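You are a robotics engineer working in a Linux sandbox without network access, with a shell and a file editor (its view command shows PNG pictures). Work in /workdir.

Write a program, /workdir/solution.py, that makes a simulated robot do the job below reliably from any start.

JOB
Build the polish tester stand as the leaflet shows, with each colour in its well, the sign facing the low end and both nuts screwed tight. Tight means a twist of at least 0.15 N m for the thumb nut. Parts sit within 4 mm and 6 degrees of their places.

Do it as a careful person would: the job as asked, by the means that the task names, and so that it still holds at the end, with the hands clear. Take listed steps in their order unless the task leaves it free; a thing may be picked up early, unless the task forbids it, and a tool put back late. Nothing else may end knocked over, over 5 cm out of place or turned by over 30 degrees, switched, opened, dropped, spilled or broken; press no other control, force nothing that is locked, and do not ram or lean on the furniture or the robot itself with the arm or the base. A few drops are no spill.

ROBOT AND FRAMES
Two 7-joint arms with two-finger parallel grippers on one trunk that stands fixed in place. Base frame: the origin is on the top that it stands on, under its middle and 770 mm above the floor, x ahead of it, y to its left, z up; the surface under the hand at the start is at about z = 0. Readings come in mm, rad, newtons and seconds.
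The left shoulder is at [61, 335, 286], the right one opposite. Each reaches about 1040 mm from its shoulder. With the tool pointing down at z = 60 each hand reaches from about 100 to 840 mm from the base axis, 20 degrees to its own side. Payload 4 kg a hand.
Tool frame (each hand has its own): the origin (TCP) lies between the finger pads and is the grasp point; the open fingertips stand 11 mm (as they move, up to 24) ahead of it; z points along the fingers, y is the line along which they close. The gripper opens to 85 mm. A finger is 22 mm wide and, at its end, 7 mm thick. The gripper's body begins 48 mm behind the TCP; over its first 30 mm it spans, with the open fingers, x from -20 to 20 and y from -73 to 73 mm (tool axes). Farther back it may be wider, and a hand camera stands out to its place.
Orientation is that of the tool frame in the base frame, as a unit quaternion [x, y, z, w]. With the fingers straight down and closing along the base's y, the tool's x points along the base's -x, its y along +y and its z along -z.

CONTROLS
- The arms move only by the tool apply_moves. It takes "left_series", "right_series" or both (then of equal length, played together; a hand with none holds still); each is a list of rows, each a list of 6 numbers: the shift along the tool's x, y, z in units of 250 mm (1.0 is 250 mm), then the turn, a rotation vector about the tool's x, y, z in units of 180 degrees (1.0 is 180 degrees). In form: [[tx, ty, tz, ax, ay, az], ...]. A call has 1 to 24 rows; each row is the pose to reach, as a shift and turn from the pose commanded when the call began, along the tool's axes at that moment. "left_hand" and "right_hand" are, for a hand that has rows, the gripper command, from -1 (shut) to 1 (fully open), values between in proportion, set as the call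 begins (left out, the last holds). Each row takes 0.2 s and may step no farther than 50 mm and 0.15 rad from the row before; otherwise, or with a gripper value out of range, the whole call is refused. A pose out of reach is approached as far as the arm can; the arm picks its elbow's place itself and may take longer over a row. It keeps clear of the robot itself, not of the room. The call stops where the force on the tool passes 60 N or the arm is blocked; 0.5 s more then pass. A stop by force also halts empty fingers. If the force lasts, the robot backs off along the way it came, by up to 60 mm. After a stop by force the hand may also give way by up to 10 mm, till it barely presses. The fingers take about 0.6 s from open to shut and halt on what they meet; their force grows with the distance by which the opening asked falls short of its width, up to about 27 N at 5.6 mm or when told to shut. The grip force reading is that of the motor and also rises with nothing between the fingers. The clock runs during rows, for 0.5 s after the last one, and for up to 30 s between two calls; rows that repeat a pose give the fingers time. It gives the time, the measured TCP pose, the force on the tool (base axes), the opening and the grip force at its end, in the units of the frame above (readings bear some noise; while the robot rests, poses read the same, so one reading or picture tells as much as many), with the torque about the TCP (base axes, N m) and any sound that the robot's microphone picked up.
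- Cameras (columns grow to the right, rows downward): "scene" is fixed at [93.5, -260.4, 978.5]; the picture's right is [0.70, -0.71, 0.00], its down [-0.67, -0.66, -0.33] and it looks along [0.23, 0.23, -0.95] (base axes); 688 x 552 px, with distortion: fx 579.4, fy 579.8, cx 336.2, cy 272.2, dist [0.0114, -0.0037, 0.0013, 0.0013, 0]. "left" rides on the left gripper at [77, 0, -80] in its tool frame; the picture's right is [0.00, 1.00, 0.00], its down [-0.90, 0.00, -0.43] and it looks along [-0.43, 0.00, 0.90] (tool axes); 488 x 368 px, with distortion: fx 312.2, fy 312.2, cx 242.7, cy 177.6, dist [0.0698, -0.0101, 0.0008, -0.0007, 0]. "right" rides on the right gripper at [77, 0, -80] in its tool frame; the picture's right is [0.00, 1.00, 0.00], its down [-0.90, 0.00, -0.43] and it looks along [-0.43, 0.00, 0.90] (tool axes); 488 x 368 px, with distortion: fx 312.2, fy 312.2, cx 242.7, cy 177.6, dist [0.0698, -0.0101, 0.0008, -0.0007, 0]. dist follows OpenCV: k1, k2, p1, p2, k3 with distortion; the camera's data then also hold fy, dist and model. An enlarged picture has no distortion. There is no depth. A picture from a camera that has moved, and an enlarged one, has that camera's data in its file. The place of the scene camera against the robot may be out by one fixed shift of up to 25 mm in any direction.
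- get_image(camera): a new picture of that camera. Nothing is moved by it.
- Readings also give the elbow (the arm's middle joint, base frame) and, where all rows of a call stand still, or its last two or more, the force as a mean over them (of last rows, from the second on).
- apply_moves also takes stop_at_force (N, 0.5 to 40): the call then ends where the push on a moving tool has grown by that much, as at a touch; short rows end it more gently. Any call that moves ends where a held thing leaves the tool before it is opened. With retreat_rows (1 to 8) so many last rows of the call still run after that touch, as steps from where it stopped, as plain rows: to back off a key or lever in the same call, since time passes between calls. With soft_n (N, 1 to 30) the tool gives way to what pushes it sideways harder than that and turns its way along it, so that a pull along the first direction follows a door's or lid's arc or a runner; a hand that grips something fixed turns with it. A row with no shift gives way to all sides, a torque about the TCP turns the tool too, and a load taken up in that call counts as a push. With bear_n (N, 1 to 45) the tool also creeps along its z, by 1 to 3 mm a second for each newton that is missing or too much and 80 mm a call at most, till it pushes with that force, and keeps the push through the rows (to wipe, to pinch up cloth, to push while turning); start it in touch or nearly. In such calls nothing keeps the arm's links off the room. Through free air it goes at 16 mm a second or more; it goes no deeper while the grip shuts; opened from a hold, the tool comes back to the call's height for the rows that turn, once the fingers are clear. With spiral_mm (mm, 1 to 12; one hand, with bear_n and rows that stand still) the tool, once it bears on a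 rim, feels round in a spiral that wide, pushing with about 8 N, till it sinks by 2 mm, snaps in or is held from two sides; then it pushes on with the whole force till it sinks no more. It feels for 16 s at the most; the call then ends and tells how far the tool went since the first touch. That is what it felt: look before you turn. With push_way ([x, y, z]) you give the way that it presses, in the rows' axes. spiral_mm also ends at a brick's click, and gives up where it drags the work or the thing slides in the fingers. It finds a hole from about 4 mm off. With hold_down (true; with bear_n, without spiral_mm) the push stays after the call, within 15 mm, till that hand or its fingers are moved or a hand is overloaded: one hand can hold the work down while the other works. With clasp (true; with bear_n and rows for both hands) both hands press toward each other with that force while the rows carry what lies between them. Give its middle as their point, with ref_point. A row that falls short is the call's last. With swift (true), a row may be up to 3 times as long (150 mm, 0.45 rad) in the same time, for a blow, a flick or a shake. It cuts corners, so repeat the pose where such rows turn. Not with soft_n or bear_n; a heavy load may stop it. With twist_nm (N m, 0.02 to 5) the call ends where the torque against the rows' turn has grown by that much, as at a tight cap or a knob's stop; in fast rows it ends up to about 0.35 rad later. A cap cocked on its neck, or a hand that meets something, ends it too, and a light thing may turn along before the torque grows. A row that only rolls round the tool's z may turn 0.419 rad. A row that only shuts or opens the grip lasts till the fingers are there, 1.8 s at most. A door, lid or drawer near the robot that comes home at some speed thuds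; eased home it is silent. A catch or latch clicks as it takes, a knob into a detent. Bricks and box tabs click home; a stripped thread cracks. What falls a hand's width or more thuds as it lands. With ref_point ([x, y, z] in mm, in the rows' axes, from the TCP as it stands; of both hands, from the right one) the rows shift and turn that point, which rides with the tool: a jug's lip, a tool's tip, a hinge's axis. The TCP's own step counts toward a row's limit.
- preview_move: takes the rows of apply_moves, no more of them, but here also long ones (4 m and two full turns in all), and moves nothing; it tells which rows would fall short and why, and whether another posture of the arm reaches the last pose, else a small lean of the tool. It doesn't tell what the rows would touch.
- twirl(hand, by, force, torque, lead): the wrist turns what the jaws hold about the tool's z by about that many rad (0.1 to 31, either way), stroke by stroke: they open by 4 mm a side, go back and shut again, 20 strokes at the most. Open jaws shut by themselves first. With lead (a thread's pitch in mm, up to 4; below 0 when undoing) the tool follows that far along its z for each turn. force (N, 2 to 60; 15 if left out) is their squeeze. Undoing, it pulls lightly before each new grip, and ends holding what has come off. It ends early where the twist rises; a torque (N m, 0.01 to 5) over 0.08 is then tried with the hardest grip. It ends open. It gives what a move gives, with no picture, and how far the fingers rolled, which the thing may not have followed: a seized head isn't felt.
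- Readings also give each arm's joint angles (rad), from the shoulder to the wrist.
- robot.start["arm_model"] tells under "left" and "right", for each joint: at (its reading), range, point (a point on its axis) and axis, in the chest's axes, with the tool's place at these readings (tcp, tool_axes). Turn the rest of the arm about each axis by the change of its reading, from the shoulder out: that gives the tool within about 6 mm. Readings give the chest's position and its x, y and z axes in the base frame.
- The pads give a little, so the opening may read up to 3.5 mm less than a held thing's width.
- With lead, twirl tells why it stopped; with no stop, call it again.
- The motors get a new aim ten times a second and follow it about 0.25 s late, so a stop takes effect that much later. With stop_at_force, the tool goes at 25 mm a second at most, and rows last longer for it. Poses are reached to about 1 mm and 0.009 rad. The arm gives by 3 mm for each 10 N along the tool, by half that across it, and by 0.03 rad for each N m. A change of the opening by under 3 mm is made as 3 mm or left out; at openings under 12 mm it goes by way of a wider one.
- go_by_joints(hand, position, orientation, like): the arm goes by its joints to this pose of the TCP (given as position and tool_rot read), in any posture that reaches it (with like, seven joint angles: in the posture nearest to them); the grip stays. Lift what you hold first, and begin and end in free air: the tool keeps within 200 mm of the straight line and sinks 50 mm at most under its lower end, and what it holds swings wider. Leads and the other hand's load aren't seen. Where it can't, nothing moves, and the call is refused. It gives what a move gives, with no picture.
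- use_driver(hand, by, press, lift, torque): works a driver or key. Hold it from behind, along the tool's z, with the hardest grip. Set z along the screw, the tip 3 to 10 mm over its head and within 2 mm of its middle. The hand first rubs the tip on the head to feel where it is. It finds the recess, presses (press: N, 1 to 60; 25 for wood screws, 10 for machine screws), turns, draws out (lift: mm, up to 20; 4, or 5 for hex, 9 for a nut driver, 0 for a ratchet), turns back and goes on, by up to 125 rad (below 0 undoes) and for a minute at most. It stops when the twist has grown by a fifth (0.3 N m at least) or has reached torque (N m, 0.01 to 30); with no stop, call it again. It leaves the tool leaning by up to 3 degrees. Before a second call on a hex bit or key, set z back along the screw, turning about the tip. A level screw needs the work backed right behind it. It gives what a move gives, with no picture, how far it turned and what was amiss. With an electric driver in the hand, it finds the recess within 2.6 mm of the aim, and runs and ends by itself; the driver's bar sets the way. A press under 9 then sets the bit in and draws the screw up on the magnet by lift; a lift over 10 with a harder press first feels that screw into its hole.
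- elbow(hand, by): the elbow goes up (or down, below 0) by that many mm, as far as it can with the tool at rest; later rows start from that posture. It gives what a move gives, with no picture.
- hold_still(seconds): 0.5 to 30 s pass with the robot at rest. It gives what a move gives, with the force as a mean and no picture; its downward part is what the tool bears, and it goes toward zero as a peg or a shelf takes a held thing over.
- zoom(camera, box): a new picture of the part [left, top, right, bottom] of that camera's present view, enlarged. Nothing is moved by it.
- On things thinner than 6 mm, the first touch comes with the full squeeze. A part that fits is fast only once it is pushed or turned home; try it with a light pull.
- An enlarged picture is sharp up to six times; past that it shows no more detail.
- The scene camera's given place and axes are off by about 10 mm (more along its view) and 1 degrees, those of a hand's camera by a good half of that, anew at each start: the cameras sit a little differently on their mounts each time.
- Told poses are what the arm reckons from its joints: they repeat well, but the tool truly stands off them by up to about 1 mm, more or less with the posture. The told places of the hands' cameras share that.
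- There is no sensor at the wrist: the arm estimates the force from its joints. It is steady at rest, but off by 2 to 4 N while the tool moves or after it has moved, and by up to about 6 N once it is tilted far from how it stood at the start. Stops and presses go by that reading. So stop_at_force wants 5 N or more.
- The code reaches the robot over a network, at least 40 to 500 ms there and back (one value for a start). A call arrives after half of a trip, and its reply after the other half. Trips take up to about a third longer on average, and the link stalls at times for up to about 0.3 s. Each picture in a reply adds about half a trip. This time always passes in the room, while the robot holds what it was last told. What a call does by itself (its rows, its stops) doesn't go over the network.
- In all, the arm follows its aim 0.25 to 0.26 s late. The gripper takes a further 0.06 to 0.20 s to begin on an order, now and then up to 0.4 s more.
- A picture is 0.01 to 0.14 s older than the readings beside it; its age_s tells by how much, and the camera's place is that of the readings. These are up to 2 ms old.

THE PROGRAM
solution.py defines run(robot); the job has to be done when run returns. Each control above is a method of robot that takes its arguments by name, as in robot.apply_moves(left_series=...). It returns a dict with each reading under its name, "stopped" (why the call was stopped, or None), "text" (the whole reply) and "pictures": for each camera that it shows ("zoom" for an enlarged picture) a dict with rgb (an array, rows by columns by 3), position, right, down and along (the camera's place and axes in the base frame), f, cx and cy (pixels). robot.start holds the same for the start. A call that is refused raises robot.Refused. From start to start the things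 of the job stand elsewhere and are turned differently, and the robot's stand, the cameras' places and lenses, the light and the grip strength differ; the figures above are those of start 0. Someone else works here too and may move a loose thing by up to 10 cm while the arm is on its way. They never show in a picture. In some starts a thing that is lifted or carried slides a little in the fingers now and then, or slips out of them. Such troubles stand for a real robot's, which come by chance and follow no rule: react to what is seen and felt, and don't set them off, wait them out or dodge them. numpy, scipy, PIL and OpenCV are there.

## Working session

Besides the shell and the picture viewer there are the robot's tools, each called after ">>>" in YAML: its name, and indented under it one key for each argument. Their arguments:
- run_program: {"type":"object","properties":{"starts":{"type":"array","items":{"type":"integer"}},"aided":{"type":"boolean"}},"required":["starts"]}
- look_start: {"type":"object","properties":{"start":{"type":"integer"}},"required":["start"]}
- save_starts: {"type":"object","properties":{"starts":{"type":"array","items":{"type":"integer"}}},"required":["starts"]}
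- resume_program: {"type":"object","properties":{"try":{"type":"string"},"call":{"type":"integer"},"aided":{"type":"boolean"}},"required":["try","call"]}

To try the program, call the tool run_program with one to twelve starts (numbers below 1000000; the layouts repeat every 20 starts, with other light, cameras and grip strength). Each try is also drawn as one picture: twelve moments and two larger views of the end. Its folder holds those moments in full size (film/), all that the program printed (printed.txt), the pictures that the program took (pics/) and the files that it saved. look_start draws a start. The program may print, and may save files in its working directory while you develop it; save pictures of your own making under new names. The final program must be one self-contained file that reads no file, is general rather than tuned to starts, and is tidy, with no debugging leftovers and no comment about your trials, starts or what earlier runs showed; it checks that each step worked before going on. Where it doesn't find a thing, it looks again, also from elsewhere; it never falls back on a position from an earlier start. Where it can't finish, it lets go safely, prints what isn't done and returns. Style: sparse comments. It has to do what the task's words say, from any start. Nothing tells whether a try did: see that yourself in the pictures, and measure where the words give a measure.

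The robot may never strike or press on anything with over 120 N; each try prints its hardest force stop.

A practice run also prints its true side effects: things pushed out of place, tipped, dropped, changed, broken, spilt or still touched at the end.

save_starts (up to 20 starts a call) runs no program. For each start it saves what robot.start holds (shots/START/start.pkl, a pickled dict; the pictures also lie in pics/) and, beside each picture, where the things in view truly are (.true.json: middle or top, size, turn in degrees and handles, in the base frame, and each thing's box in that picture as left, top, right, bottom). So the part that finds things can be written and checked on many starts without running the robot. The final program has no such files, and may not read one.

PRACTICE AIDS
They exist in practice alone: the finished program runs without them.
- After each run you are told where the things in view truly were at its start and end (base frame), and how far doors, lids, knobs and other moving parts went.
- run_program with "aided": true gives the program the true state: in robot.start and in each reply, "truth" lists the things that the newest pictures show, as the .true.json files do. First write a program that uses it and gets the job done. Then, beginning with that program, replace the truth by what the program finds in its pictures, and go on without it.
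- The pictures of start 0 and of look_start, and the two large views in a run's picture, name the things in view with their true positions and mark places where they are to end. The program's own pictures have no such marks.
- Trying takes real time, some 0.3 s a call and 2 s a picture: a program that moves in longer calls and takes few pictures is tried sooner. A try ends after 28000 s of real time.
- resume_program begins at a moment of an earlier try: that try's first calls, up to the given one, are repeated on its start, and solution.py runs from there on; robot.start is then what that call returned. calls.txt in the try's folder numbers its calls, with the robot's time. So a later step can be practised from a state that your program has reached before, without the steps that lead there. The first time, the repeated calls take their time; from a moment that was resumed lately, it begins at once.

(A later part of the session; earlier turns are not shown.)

```bash
cd /workdir; ls; wc -l src/*.py
```

```text
dev.py
exp
mont.py
pics
runs
shots
solution.py
src
start0
tmp
   87 src/a_geom.py
  189 src/b_shapes.py
  205 src/c_fit.py
  146 src/d_find.py
   98 src/e_scene.py
  156 src/f_arm.py
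  136 src/g_plan.py
 1017 total
```

```bash
cd /workdir; cat src/a_geom.py src/b_shapes.py
```

```text
from functools import cached_property, lru_cache

import cv2
import numpy as np
from scipy.spatial.transform import Rotation
from scipy.stats import qmc

HANDS = ("left", "right")
UP = np.array([0.0, 0.0, 1.0])
rad = np.radians


# ---------------------------------------------------------------- geometry

def unit(v):
    v = np.asarray(v, float)
    return v / (np.linalg.norm(v, axis=-1, keepdims=True) + 1e-12)


def wrap(a):
    return (a + np.pi) % (2 * np.pi) - np.pi


def pose(p=(0, 0, 0), R=np.eye(3)):
    T = np.eye(4)
    T[:3, :3], T[:3, 3] = R, p
    return T


def turn(w):
    return Rotation.from_rotvec(w).as_matrix()


def turn_of(R):
    return Rotation.from_matrix(R[..., :3, :3]).as_rotvec()


def rx(a):
    return pose(R=turn([a, 0, 0]))


def ry(a):
    return pose(R=turn([0, a, 0]))


def rz(a):
    return pose(R=turn([0, 0, a]))


def at(x=0.0, y=0.0, z=0.0):
    return pose((x, y, z))


def inv(T):
    return pose(-T[:3, :3].T @ T[:3, 3], T[:3, :3].T)


def carry(T, P):
    """Points P (n, 3) taken through one pose or a stack of poses."""
    return np.asarray(P, float) @ np.swapaxes(T[..., :3, :3], -1, -2) + T[..., None, :3, 3]


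def place(T, p):
    return T[:3, :3] @ np.asarray(p, float) + T[:3, 3]


def heading(T):
    return np.arctan2(T[1, 0], T[0, 0])


def apart(A, B):
    """Distance (mm) and angle (rad) between two poses."""
    return np.linalg.norm(A[:3, 3] - B[:3, 3]), np.linalg.norm(turn_of(A[:3, :3].T @ B[:3, :3]))


def between(A, B, s):
    w = turn_of(A[:3, :3].T @ B[:3, :3])
    return pose(A[:3, 3] * (1 - s) + B[:3, 3] * s, A[:3, :3] @ turn(w * s))


def swing_to(a, b):
    """The smallest turn, as a rotation vector, that takes direction a to direction b."""
    n = np.cross(a, b)
    return unit(n) * np.arctan2(np.linalg.norm(n, axis=-1), np.sum(a * b, axis=-1))[..., None]


DOWN = rx(np.pi)


# ---------------------------------------------------------------- shapes (mm, origin under the part)

def box(x0, x1, y0, y1, z0, z1):
    return np.array([[x0, y0, z0], [x1, y1, z1]], float)


def mirrored(*boxes):
    return list(boxes) + [box(-b[1, 0], -b[0, 0], b[0, 1], b[1, 1], b[0, 2], b[1, 2]) for b in boxes]


def box_distance(P, B):
    """Signed distance of points (..., 3) from boxes (m, 2, 3), as (..., m)."""
    d = np.abs(P[..., None, :] - B.mean(1)) - (B[:, 1] - B[:, 0]) / 2
    return np.linalg.norm(np.maximum(d, 0), axis=-1) + np.minimum(d.max(-1), 0)


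def ring(n):
    a = np.arange(n) * 2 * np.pi / n
    return np.c_[np.cos(a), np.sin(a), np.zeros(n)]


class Shape:
    """Boxes, solids turned about an upright axis (x, y, [(radius, z), ...]) and round holes (x, y, z, radius, facing)."""

    def __init__(self, boxes=(), turned=(), holes=()):
        self.boxes = np.array(boxes, float).reshape(-1, 2, 3)
        self.turned = [(np.array([x, y, 0.0]), np.array(p, float)) for x, y, p in turned]
        self.holes = holes
        drums = [(c[0], c[1], (a[0] + b[0]) / 2, a[1], b[1]) for c, p in self.turned for a, b in zip(p, p[1:]) if b[1] > a[1]]
        self.drums = np.array(drums, float).reshape(-1, 5)
        self.hull = np.array([*self.boxes, *(box(x - r, x + r, y - r, y + r, a, b) for x, y, r, a, b in drums)])
        self.lo, self.hi = self.hull[:, 0].min(0), self.hull[:, 1].max(0)
        self.middle, self.radius = (self.lo + self.hi) / 2, np.linalg.norm(self.hi - self.lo) / 2

    def distance(self, P):
        x, y, r, a, b = self.drums.T
        u, v = np.hypot(P[..., :1] - x, P[..., 1:2] - y) - r, np.abs(P[..., 2:] - (a + b) / 2) - (b - a) / 2
        d = np.hypot(np.maximum(u, 0), np.maximum(v, 0)) + np.minimum(np.maximum(u, v), 0)
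        return np.concatenate([box_distance(P, self.boxes), d], -1).min(-1)

    @cached_property
    def edges(self):
        """Samples of the edges: place, direction and the normals of the two faces that meet there."""
        out, E = [], np.eye(3)
        for b in self.boxes:
            for k in range(3):
                i, j = (k + 1) % 3, (k + 2) % 3
                n = max(1, int((b[1, k] - b[0, k] - 2) / min(3, (b[1, k] - b[0, k]) / 5 + 0.5)))
                for si, sj in ((0, 0), (0, 1), (1, 0), (1, 1)):
                    P = np.zeros((n, 3))
                    P[:, k] = b[0, k] + 1 + (np.arange(n) + 0.5) / n * (b[1, k] - b[0, k] - 2)
                    P[:, i], P[:, j] = b[si, i], b[sj, j]
                    u, v = E[i] * (2 * si - 1), E[j] * (2 * sj - 1)
                    free = np.all([self.distance(P + 0.2 * w) > 0 for w in (u + v, u - v, v - u)], 0)
                    out += [(p, E[k], u, v) for p in P[free]]
        for x, y, z, r, facing in self.holes:
            out += [((x, y, z) + r * d, np.cross(UP, d), facing * UP, -d) for d in ring(int(16 + r))]
        for c, profile in self.turned:
            normals = self.profile_normals(profile)
            for (r, z), a, b in zip(profile[1:], normals, normals[1:]):
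                out += [(c + r * d + z * UP, np.cross(UP, d), a[0] * d + a[1] * UP, b[0] * d + b[1] * UP) for d in ring(int(12 + 2 * r))]
        return np.array(out)

    @staticmethod
    def profile_normals(profile):
        d = np.diff(profile, axis=0)
        return unit(np.c_[d[:, 1], -d[:, 0]])

    def outline(self, eye):
        """Edge samples that face an eye (in the shape's frame), the flanks of turned solids included."""
        E = self.edges
        facing = np.einsum("nkj,nj->nk", E[:, 2:], unit(eye - E[:, 0]))
        sharp = np.sum(E[:, 2] * E[:, 3], 1) < 0.65
        out = [E[(facing.max(1) > 0.05) & (sharp | (facing.min(1) < 0.05))]]
        for c, profile in self.turned:
            e = eye - c
            for a, b, n in zip(profile, profile[1:], self.profile_normals(profile)):
                cos = (a[0] * n[0] - (e[2] - a[1]) * n[1]) / (np.hypot(e[0], e[1]) * n[0] + 1e-9)
                if abs(cos) < 0.97 and b[1] - a[1] > 2:
                    k = int(np.linalg.norm(b - a) / 1.5)
                    S = a + (b - a) * ((np.arange(k) + 0.5) / k)[:, None]
                    for sign in (-1, 1):
                        angle = np.arctan2(e[1], e[0]) + sign * np.arccos(cos)
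                        d = np.array([np.cos(angle), np.sin(angle), 0])
                        along, normal = unit((b - a)[0] * d + (b - a)[1] * UP), n[0] * d + n[1] * UP
                        out.append(np.array([(c + r * d + z * UP, along, normal, normal) for r, z in S]))
        return np.concatenate(out)

    def hides(self, P, eye, grow=0.0):
        """Whether the shape stands between each point and the eye, all in its own frame."""
        D = eye - P
        D[np.abs(D) < 1e-6] = 1e-6
        hidden = np.zeros(len(P), bool)
        if len(self.boxes):
            a = (self.boxes[:, 0] - grow - P[:, None]) / D[:, None]
            b = (self.boxes[:, 1] + grow - P[:, None]) / D[:, None]
            near, far = np.minimum(a, b).max(-1), np.maximum(a, b).min(-1)
            hidden |= (np.minimum(far, 1) > np.maximum(near, 0)).any(1)
        for x, y, r, z0, z1 in self.drums:
            Q, DD = P[:, :2] - (x, y), (D[:, :2] ** 2).sum(1)
            mid = -(Q * D[:, :2]).sum(1) / DD
            half = np.sqrt(np.maximum(mid ** 2 - ((Q ** 2).sum(1) - (r + grow) ** 2) / DD, 0))
            a, b = (z0 - grow - P[:, 2]) / D[:, 2], (z1 + grow - P[:, 2]) / D[:, 2]
            hidden |= np.minimum(np.minimum(mid + half, np.maximum(a, b)), 1) > np.maximum(np.maximum(mid - half, np.minimum(a, b)), 0)
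        return hidden

    def silhouette(self):
        """Sets of points whose convex hulls together make up the shape."""
        corners = [np.array(np.meshgrid(*b.T)).reshape(3, -1).T for b in self.boxes]
        return corners + [np.r_[(x, y, a) + r * ring(10), (x, y, b) + r * ring(10)] for x, y, r, a, b in self.drums]

    @cached_property
    def skin(self):
        """Points spread just under the surface."""
        P = qmc.Halton(3, scramble=False).random(6000) * (self.hi - self.lo) + self.lo
        depth = -self.distance(P)
        return P[(depth > 1.5) & (depth < 5)][:70]


SPAN = 74.0          # slots, pegs and studs lie this far to each side of the stand's middle
WELLS, WELL_Z = (-45.0, 0.0, 45.0), 3.0
PEG_Y, STEP_Z = (-42.0, 9.0), (34.0, 68.0)
NOTCH_Y, NOTCH_Z, POST_Y, POST_Z, STUD_Z = 24.5, 40.0, 55.0, 152.0, 169.0
FLOOR_Z, RAIL_Z, BOARD_Z = 14.0, 28.0, 8.0

BASE = Shape([box(-98.8, 98.8, -81, 81, 0, FLOOR_Z)] + mirrored(
    box(59.7, 68.7, -75.7, 75.7, FLOOR_Z, RAIL_Z), box(79.3, 88.3, -75.7, 75.7, FLOOR_Z, RAIL_Z),
    box(68.7, 79.3, -75.7, -66.9, FLOOR_Z, RAIL_Z), box(68.7, 79.3, 66.9, 75.7, FLOOR_Z, RAIL_Z)))
SIDE = Shape(
    [box(-5, 5, -67, -18, 0, STEP_Z[0]), box(-5, 5, -18, 19.5, 0, STEP_Z[1]), box(-5, 5, 19.5, 29.5, 0, NOTCH_Z),
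     box(-5, 5, 29.5, 43, 0, STEP_Z[1]), box(-5, 5, 43, 67, 0, POST_Z)],
    [(0, y, [(3.5, z), (3.5, z + 12), (2.3, z + 14), (0, z + 14)]) for y, z in zip(PEG_Y, STEP_Z)]
    + [(0, POST_Y, [(3, POST_Z), (3, STUD_Z - 1), (2.2, STUD_Z), (0, STUD_Z)])])
BRACE = Shape([box(-88, 88, -4, 4, 8, 35), box(-68.3, 68.3, -4, 4, 0, 8)] + mirrored(box(79.7, 88, -4, 4, 0, 8)))
TRAY = Shape([box(-87, 87, -22, 22, 0, 15)],
             holes=[(x, 0, 15, 16.2, 1) for x in WELLS] + [(x, 0, z, 4, f) for x in (-SPAN, SPAN) for z, f in ((15, 1), (0, -1))])
SIGN = Shape([box(-87, 87, -11, 11, 0, 8), box(-40.2, 40.2, -4, 4, 8, 56)], holes=[(x, 0, 8, 4, 1) for x in (-SPAN, SPAN)])
BOTTLE = Shape(turned=[(0, 0, [(0, 0), (14.2, 0), (15.5, 1.5), (15.5, 29), (14.8, 32.5), (12.8, 35.8), (9.5, 38), (7, 38.5),
                               (7, 40), (9.2, 40), (8.8, 72), (0, 72)])])
NUT = Shape(turned=[(0, 0, [(0, 0), (7.8, 0), (7.8, 3), (12.6, 6), (12.8, 15), (10.8, 19.5), (0, 19.5)])], holes=[(0, 0, 0, 3.8, -1)])

BOARDS = Shape([box(-100, 100, -140, 140, 0, BOARD_Z)]), Shape([box(-120, 120, -130, 130, 0, BOARD_Z)])
LEAFLET = Shape([box(-210, 210, 0, 320, 0, 6)])
RACKS = {SIDE: Shape(mirrored(box(6, 14, -67, 67, 0, 13))),
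         BRACE: Shape(mirrored(box(24, 56, 4.5, 14, 0, 13), box(24, 56, -14, -4.5, 0, 13)))}

# The ways a thing can lie on a level top, the usual one first.
UPRIGHT, QUARTER = np.eye(4), np.pi / 2
RESTS = {SIDE: [UPRIGHT, ry(QUARTER), ry(-QUARTER)],
         BRACE: [UPRIGHT, rx(QUARTER)],
         TRAY: [UPRIGHT, rx(QUARTER), rx(np.pi)],
         SIGN: [UPRIGHT, rx(rad(-98)), rx(rad(98))],
         BOTTLE: [UPRIGHT, ry(QUARTER), ry(rad(70)), ry(rad(50))],
         NUT: [UPRIGHT, ry(QUARTER), ry(np.pi)]}
ROUND, PLATES = (BOTTLE, NUT), (BASE, LEAFLET, *BOARDS)


def resting(shape, R):
    """The pose in which the shape, turned by R, rests on z = 0 with its middle over the origin."""
    x, y, _ = place(R, shape.middle)
    return at(-x, -y, -carry(R, shape.edges[:, 0])[:, 2].min()) @ R


def nearest_twin(shape, T, like):
    """Of the poses that look the same as T, the one nearest to another."""
    M = T[:3, :3].T @ like[:3, :3]
    a = np.arctan2(M[1, 0] - M[0, 1], M[0, 0] + M[1, 1])
    return T if shape is SIDE else T @ rz(a if shape in ROUND else np.pi * (abs(a) > QUARTER))


class Body:
    def __init__(self, shape, T=None, colour=None, name=None):
        self.shape, self.T, self.colour, self.name = shape, T, colour, name

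    @property
    def middle(self):
        return place(self.T, self.shape.middle)

    @property
    def frame(self):
        """Level axes at the body's middle."""
        return pose(self.middle)

    @property
    def heights(self):
        z = carry(self.T, self.shape.edges[:, 0])[:, 2]
        return z.min(), z.max()
```

```bash
cd /workdir; cat src/c_fit.py src/d_find.py
```

```text
# ---------------------------------------------------------------- pictures and fitting

def fingertip(gap):
    """How far ahead of the TCP the fingers end at this opening."""
    return np.interp(gap, [0, 20, 40, 60, 75, 85], [24, 23.5, 21.7, 18.3, 14.5, 11])


def camera_pose(picture):
    axes = np.array([picture[k] for k in ("right", "down", "along")]).T
    return pose(picture["position"], Rotation.from_matrix(axes).as_matrix())


@lru_cache
def finger_shape(gap):
    """The fingers and their links at one opening, as they stand in a picture's way."""
    g, z = gap / 2, fingertip(gap)
    one = [box(-11, 11, g, g + 7, z - 38, z), box(-8, 8, g, g + 15, z - 45, z - 8), box(-20, 20, g - 4, g + 34, z - 70, z - 38)]
    return Shape(one + [np.sort(b * (1, -1, 1), 0) for b in one])


class View:
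    """One picture without distortion. T is the camera's pose; fingers is the hand that it rides on."""

    def __init__(self, picture, mount, fingers):
        self.f, self.centre = picture["f"], np.array([picture["cx"], picture["cy"]])
        self.rgb = np.asarray(picture["rgb"], np.uint8)
        self.size = np.array(self.rgb.shape[1::-1])
        self.told = camera_pose(picture)
        self.T = self.told @ mount
        self.fingers = fingers
        self.smooth = cv2.GaussianBlur(np.sqrt(self.rgb.astype(np.float32) + 8) * 24, (0, 0), 0.8)
        self.odds = None

    def project(self, P):
        Q = (P - self.T[:3, 3]) @ self.T[:3, :3]
        return self.f * Q[..., :2] / np.maximum(Q[..., 2:], 1) + self.centre

    def on_level(self, uv, z):
        D = np.c_[(np.atleast_2d(uv) - self.centre) / self.f, np.ones(len(np.atleast_2d(uv)))] @ self.T[:3, :3].T
        return self.T[:3, 3] + D * ((z - self.T[2, 3]) / np.minimum(D[:, 2], -1e-3))[:, None]

    def pull(self, P, normal):
        """How fast (px per mm) points move along their normals in the picture as they move in space."""
        Q = (P - self.T[:3, 3]) @ self.T[:3, :3]
        return (self.f / Q[:, 2:] * np.c_[normal, -np.sum(normal * Q[:, :2], 1) / Q[:, 2]]) @ self.T[:3, :3].T

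    def pixel(self, p):
        """The size in mm of a pixel at point p."""
        return (p - self.T[:3, 3]) @ self.T[:3, 2] / self.f

    def sees(self, P, bodies, own=None, border=3):
        uv = self.project(P)
        seen = np.all((uv > border) & (uv < self.size - 1 - border), 1)
        eye = self.T[:3, 3]
        for b in [*bodies, self.fingers]:
            if seen.any():
                rays = unit(P[seen] - eye)
                if np.linalg.norm(np.cross(rays, b.middle - eye), axis=1).min() > b.shape.radius + 3:
                    continue
            back = inv(b.T)
            seen[seen] = ~b.shape.hides(carry(back, P[seen]), place(back, eye), -0.3 if b is own else 1.5 if b is self.fingers else 0.8)
        return seen

    def edges_of(self, body, bodies):
        """The body's visible edge samples: points in its own frame and their outward normals in the picture."""
        E = body.shape.outline(place(inv(body.T), self.T[:3, 3]))
        R, P = body.T[:3, :3], carry(body.T, E[:, 0])
        out = (E[:, 2] + E[:, 3]) @ R.T
        grounded = (P[:, 2] < 9.5) & (out[:, 2] < -0.5)
        keep = ~grounded & self.sees(P + 0.15 * out, [body] + [b for b in bodies if b is not body], body)
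        E, P, out = E[keep], P[keep], out[keep]
        uv = self.project(P)
        along = self.project(P + E[:, 1] @ R.T) - uv
        normal = unit(along[:, ::-1] * (1, -1))
        normal *= np.where(np.sum((self.project(P + out) - uv) * normal, 1) < 0, -1, 1)[:, None]
        keep = np.linalg.norm(along, axis=1) * self.pixel(body.middle) > 0.25
        return E[keep, 0], normal[keep]

    def strength(self, uv, normal, offsets):
        """How sharply the colour changes across each edge sample, at these offsets (px) along its normal."""
        total = 0
        for side in (-1.5, 0, 1.5):
            Q = (uv + side * normal[:, ::-1] * (1, -1))[:, None] + np.asarray(offsets)[:, None] * normal[:, None]
            total = total + sample(self.smooth, Q + 0.7 * normal[:, None]) - sample(self.smooth, Q - 0.7 * normal[:, None])
        return np.linalg.norm(total, axis=-1) / 3

    def match(self, uv, normal, reach):
        """For each edge sample, the offset (px) of the likeliest edge within reach, and a weight for it."""
        offsets = np.arange(-np.ceil(reach) - 1, np.ceil(reach) + 1.1, 0.5)
        S = self.strength(uv, normal, offsets)
        peak = (S[:, 1:-1] > S[:, :-2]) & (S[:, 1:-1] >= S[:, 2:])
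        merit = peak * S[:, 1:-1] / (S[:, 1:-1] + 30) * np.exp(-0.5 * (offsets[1:-1] / (0.7 * reach)) ** 2)
        k, n = merit.argmax(1) + 1, np.arange(len(uv))
        a, b, c = S[n, k - 1], S[n, k], S[n, k + 1]
        found = offsets[k] + 0.25 * (a - c) / np.minimum(a - 2 * b + c, -1e-6)
        return np.where(merit.max(1) > 0, found, 0), (merit.max(1) > 0) * b ** 2 / (b ** 2 + 14 ** 2)


def sample(image, uv):
    flat = np.asarray(uv, np.float32).reshape(-1, 2)
    grid = np.zeros((-(-max(len(flat), 1) // 1024) * 1024, 2), np.float32)
    grid[:len(flat)] = flat
    got = cv2.remap(image, grid.reshape(-1, 1024, 2), None, cv2.INTER_LINEAR, borderMode=cv2.BORDER_REPLICATE)
    return got.reshape(-1, *image.shape[2:])[:len(flat)].reshape(*np.shape(uv)[:-1], *image.shape[2:])


def moved(frame, motion):
    return frame @ pose(motion[:3], turn(motion[3:])) @ inv(frame)


def motion_rows(frame, P, pull):
    return np.c_[pull @ frame[:3, :3], np.cross(P - frame[:3, 3], pull) @ frame[:3, :3]]


class Freedom:
    """A rigid motion that a fit may give to some bodies or views: shifts (mm) and turns (degrees) in a frame, with their spreads."""

    def __init__(self, things, frame, shift, tilt):
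        self.things = list(things)
        self.frames = dict(zip(map(id, self.things), frame if isinstance(frame, list) else [frame] * len(self.things)))
        self.spread = np.r_[np.broadcast_to(shift, 3), rad(np.broadcast_to(tilt, 3))] + 1e-6
        self.moved = np.zeros(6)

    def rows(self, thing, P, pull):
        if id(thing) not in self.frames:
            return np.zeros((len(P), 6))
        return motion_rows(self.frames[id(thing)], P, pull)

    def apply(self, step):
        self.moved += step
        for thing in self.things:
            thing.T = moved(self.frames[id(thing)], step) @ thing.T


def pair_edges(views, bodies, others, reach):
    """Model edge samples paired with picture edges found within reach (mm)."""
    pairs = []
    for view in views:
        for body in bodies:
            X, normal = view.edges_of(body, [*bodies, *others])
            if len(X):
                uv, pixel = view.project(carry(body.T, X)), view.pixel(body.middle)
                offset, weight = view.match(uv, normal, max(1.5, reach / pixel))
                pairs.append((view, body, X, normal, uv + offset[:, None] * normal, weight, max(0.5, 0.4 * reach / pixel)))
    return pairs


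def adjust(pairs, freedoms, rounds=3, trust=1.0):
    """Robust least squares over the freedoms. Returns the covariance of their motions."""
    prior = np.concatenate([f.spread for f in freedoms]) ** -2.0
    H = np.diag(prior)
    for _ in range(rounds):
        H, g = np.diag(prior), -prior * np.concatenate([f.moved for f in freedoms])
        for view, body, X, normal, target, weight, scale in pairs:
            P = carry(body.T, X)
            miss, pull = np.sum((target - view.project(P)) * normal, 1), view.pull(P, normal)
            J = np.hstack([f.rows(body, P, pull) - f.rows(view, P, pull) for f in freedoms])
            w = weight / (1 + (miss / (scale * trust)) ** 2) / (2 * scale) ** 2
            H, g = H + J.T * w @ J, g + J.T @ (w * miss)
        for f, step in zip(freedoms, np.linalg.solve(H, g).reshape(-1, 6)):
            f.apply(step)
    return np.linalg.inv(H)


def fit(views, bodies, freedoms, others=(), reaches=(3, 1.5, 0.8, 0.5)):
    for reach in reaches:
        covariance = adjust(pair_edges(views, bodies, others, reach), freedoms)
    return covariance


def agreement(views, body, others=(), within=0.5):
    """The share of the body's visible edge samples that lie on a picture edge, and their number."""
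    hits = [weight * (np.abs(np.sum((target - view.project(carry(body.T, X))) * normal, 1)) < max(1.0, within / view.pixel(body.middle)))
            for view, _, X, normal, target, weight, _ in pair_edges(views, [body], others, 1.5 * within)]
    hits = np.concatenate(hits + [[]])
    return (hits.mean() if len(hits) else 0.0), len(hits)


def snap(views, bodies, frame, motions, others=()):
    """Tries these small motions (n, 6) of the bodies in a frame and keeps the one that puts most edges on picture edges."""
    score = np.zeros(len(motions), np.float32)
    for view in views:
        for body in bodies:
            X, normal = view.edges_of(body, [*bodies, *others])
            X, normal = X[::1 + len(X) // 200], normal[::1 + len(X) // 200]
            if len(X):
                P = carry(body.T, X)
                slide = motions.astype(np.float32) @ motion_rows(frame, P, view.pull(P, normal)).T.astype(np.float32)
                reach = int(min(np.abs(slide).max(), 90)) + 2
                S = view.strength(view.project(P), normal, np.arange(-reach, reach + 1.0))
                S = cv2.GaussianBlur(S / (S + 25), (0, 1), max(0.5, 0.4 / view.pixel(body.middle)))
                index = np.clip(slide + (reach + 0.5), 0, 2 * reach).astype(np.int32) + np.arange(len(X), dtype=np.int32) * (2 * reach + 1)
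                score += S.take(index).sum(1)
    size = np.abs(motions / (np.abs(motions).max(0) + 1e-9)).max(1)
    best = motions[np.argmax(score * (1 - 0.03 * size))]
    for body in bodies:
        body.T = moved(frame, best) @ body.T


def lattice(x=(0, 1), y=(0, 1), z=(0, 1), roll=(0, 1), pitch=(0, 1), yaw=(0, 1)):
    """All motions within (range, step) of each shift (mm) and turn (degrees)."""
    axes = [np.arange(-int(r / s), int(r / s) + 1) * s for r, s in (x, y, z, roll, pitch, yaw)]
    return np.stack(np.meshgrid(*axes), -1).reshape(-1, 6) * np.r_[1, 1, 1, rad([1, 1, 1])]


# ---------------------------------------------------------------- finding things by their colours

# Each colour as it looks beside wood of colour WOOD: two shades that it ranges between, and how far it strays from them.
WOOD = (195, 150, 98)
PALETTE = {"wood": ((200, 160, 111), (170, 124, 76), 0.028), "board": ((206, 187, 152), (137, 112, 84), 0.028),
           "white": ((232, 230, 225), (180, 171, 157), 0.028),
           "brown": ((150, 98, 66), (108, 65, 38), 0.036), "pink": ((224, 194, 195), (134, 94, 97), 0.023),
           "black": ((92, 93, 95), (22, 18, 15), 0.055), "gold": ((156, 105, 29), (125, 74, 9), 0.055),
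           "red": ((135, 58, 47), (151, 26, 26), 0.064), "orange": ((190, 104, 58), (183, 76, 22), 0.05),
           "yellow": ((172, 143, 62), (178, 140, 25), 0.055), "green": ((80, 100, 62), (60, 115, 63), 0.075),
           "blue": ((70, 80, 100), (48, 76, 130), 0.057), "purple": ((104, 74, 100), (88, 50, 110), 0.065)}


def tone(rgb):
    """Brightness and two colour ratios."""
    return np.log(np.asarray(rgb, np.float32) + 10) @ np.array([[0.1, 1, 0], [0.1, -1, 1], [0.1, 0, -1]], np.float32)


def wood_tone(view, guess, steady):
    """The tone of the table's wood in a picture. With steady, only its brightness may differ from the guess."""
    F = tone(cv2.blur(view.rgb, (3, 3))[::4, ::4]).reshape(-1, 3)
    for width in (0.08, 0.08) if steady else (0.2, 0.12, 0.08):
        like = F[(np.linalg.norm((F - guess)[:, 1:], axis=1) < width) & (np.abs(F[:, 0] - guess[0]) < 0.15)]
        if len(like) > 300:
            guess = np.r_[np.median(like[:, 0]), guess[1:]] if steady else np.median(like, 0)
    return guess


def colour_odds(rgb, wood):
    """For each colour of the palette, the chance that these pixels show it."""
    F = tone(rgb) - np.float32(wood) + tone(WOOD)
    odds = {}
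    for name, (a, b, stray) in PALETTE.items():
        D, along = F - tone(a), tone(b) - tone(a)
        length = float(np.linalg.norm(along))
        t = D @ (along / length)
        far = np.einsum("...k,...k", D, D) - t * t + (t - np.clip(t, 0, length)) ** 2
        odds[name] = 1 / np.square(np.square(1 + far / (5 * stray ** 2))) / (stray ** 2 * (length + 2.5 * stray))
    total = sum(odds.values()) + 0.3
    return {name: p / total for name, p in odds.items()}


def odds_of(view):
    if view.odds is None:
        view.odds = colour_odds(cv2.GaussianBlur(view.rgb, (0, 0), 0.7), view.wood)
    return view.odds


def clear_of(view, bodies):
    """A picture that is 0 where these bodies or the fingers stand and 1 elsewhere."""
    mask = np.ones(view.rgb.shape[:2], np.uint8)
    for body in [*bodies, view.fingers]:
        for corners in body.shape.silhouette():
            uv = np.clip(view.project(carry(body.T, corners)), -5000, 5000)
            cv2.fillConvexPoly(mask, cv2.convexHull(np.rint(uv).astype(np.int32)), 0)
    return cv2.erode(mask, np.ones((3, 3), np.uint8)).astype(np.float32)


class Evidence:
    """The chance of each colour on level planes over a part of the table, from several views, known bodies left out."""

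    def __init__(self, views, lo, hi, cell, known):
        self.views, self.lo, self.cell = views, np.asarray(lo, float), cell
        self.size = tuple(np.ceil((np.asarray(hi) - lo) / cell).astype(int) + 1)
        self.masks = [clear_of(v, known) for v in views]
        self.pictures, self.levels = {}, {}

    def warped(self, pictures, z):
        total = np.zeros(self.size[::-1], np.float32)
        for view, picture in zip(self.views, pictures):
            K = np.array([[view.f, 0, view.centre[0]], [0, view.f, view.centre[1]], [0, 0, 1]])
            H = K @ inv(view.T)[:3] @ np.array([[self.cell, 0, self.lo[0]], [0, self.cell, self.lo[1]], [0, 0, z], [0, 0, 1]])
            total += cv2.warpPerspective(picture, H, self.size, flags=cv2.INTER_LINEAR | cv2.WARP_INVERSE_MAP)
        return total

    def level(self, colour, z):
        z = round(z / 5) * 5
        if colour not in self.pictures:
            self.pictures[colour] = [odds_of(v)[colour] * m for v, m in zip(self.views, self.masks)]
        if z not in self.levels:
            self.levels[z] = self.warped(self.masks, z) + 0.15
        if (colour, z) not in self.levels:
            self.levels[colour, z] = (self.warped(self.pictures[colour], z) + 0.03) / self.levels[z]
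        return self.levels[colour, z]


def border(points, offset, count=32):
    """Level points spread along the outline of some points, so far outside it."""
    corners = cv2.convexHull(points[:, :2].astype(np.float32))[:, 0]
    rim = np.concatenate([np.linspace(a, b, 2 + int(np.linalg.norm(b - a)))[:-1] + offset * unit((b - a)[::-1] * (1, -1))
                          for a, b in zip(corners, np.roll(corners, -1, 0))])
    return np.c_[rim[np.linspace(0, len(rim), count, endpoint=False).astype(int)], np.zeros(count)]


def patches_of(body):
    """The colours that a body shows, each with points where it does."""
    shape, P = body.shape, body.shape.skin
    if shape in PLATES:
        P = border(shape.edges[:, 0], -8, 48) + shape.boxes[0, 1, 2] * UP
    patches = [(body.colour, P)]
    if shape is BOTTLE:
        patches = [(body.colour, P[P[:, 2] < 34]), ("white", P[P[:, 2] > 42])]
    return [(colour, carry(body.T, P)) for colour, P in patches]


def pattern(bodies):
    """The bodies' coloured patches, then a ring of points round the first body where its colour should have ended."""
    first, edge = bodies[0], bodies[0].shape.edges[:, 0]
    if first.shape in PLATES:
        around = carry(first.T, border(edge, 8, 48) + first.shape.boxes[0, 1, 2] * UP)
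    else:
        around = border(carry(first.T, edge), 7) + (first.heights[0] + 6) * UP
    return [patch for b in bodies for patch in patches_of(b)] + [(first.colour, around)]


def search(views, bodies, headings, lo, hi, known=(), cell=4.0, count=2):
    """The likeliest places between lo and hi for a group of bodies that is given at the origin, as (score, motion)."""
    patches = pattern(bodies)
    pad = int(max(np.linalg.norm(P[:, :2], axis=1).max() for _, P in patches) / cell) + 2
    evidence = Evidence(views, np.asarray(lo) - pad * cell, np.asarray(hi) + pad * cell, cell, known)
    layers = [[evidence.level(colour, z) for z in P[:, 2]] for colour, P in patches]
    nx, ny = np.array(evidence.size) - 2 * pad
    best, facing = np.full((ny, nx), -1, np.float32), np.zeros((ny, nx))
    for a in headings:
        means = np.zeros((len(patches), ny, nx), np.float32)
        for mean, (_, P), levels in zip(means, patches, layers):
            for (i, j), level in zip(np.rint(carry(rz(a), P)[:, :2] / cell).astype(int) + pad, levels):
                cv2.scaleAdd(level[j:j + ny, i:i + nx], 1 / len(P), mean, mean)
        score = means[:-1].prod(0) ** (1 / (len(means) - 1)) * (1 - 0.8 * means[-1])
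        facing[score > best] = a
        best = np.maximum(best, score)
    found, r = [], int(max(22, bodies[0].shape.radius / 2) / cell)
    for _ in range(count):
        j, i = np.unravel_index(best.argmax(), best.shape)
        found.append((float(best[j, i]), at(lo[0] + i * cell, lo[1] + j * cell) @ rz(facing[j, i])))
        best[max(j - r, 0):j + r + 1, max(i - r, 0):i + r + 1] = -1
    return found


def headings_for(shape, rest):
    level = abs(rest[2, 2]) > 0.99
    if shape in ROUND and level:
        return [0.0]
    return np.arange(0, np.pi if level and shape in (BASE, TRAY, BRACE, SIGN) else 2 * np.pi, min(0.25, 7 / shape.radius))
```

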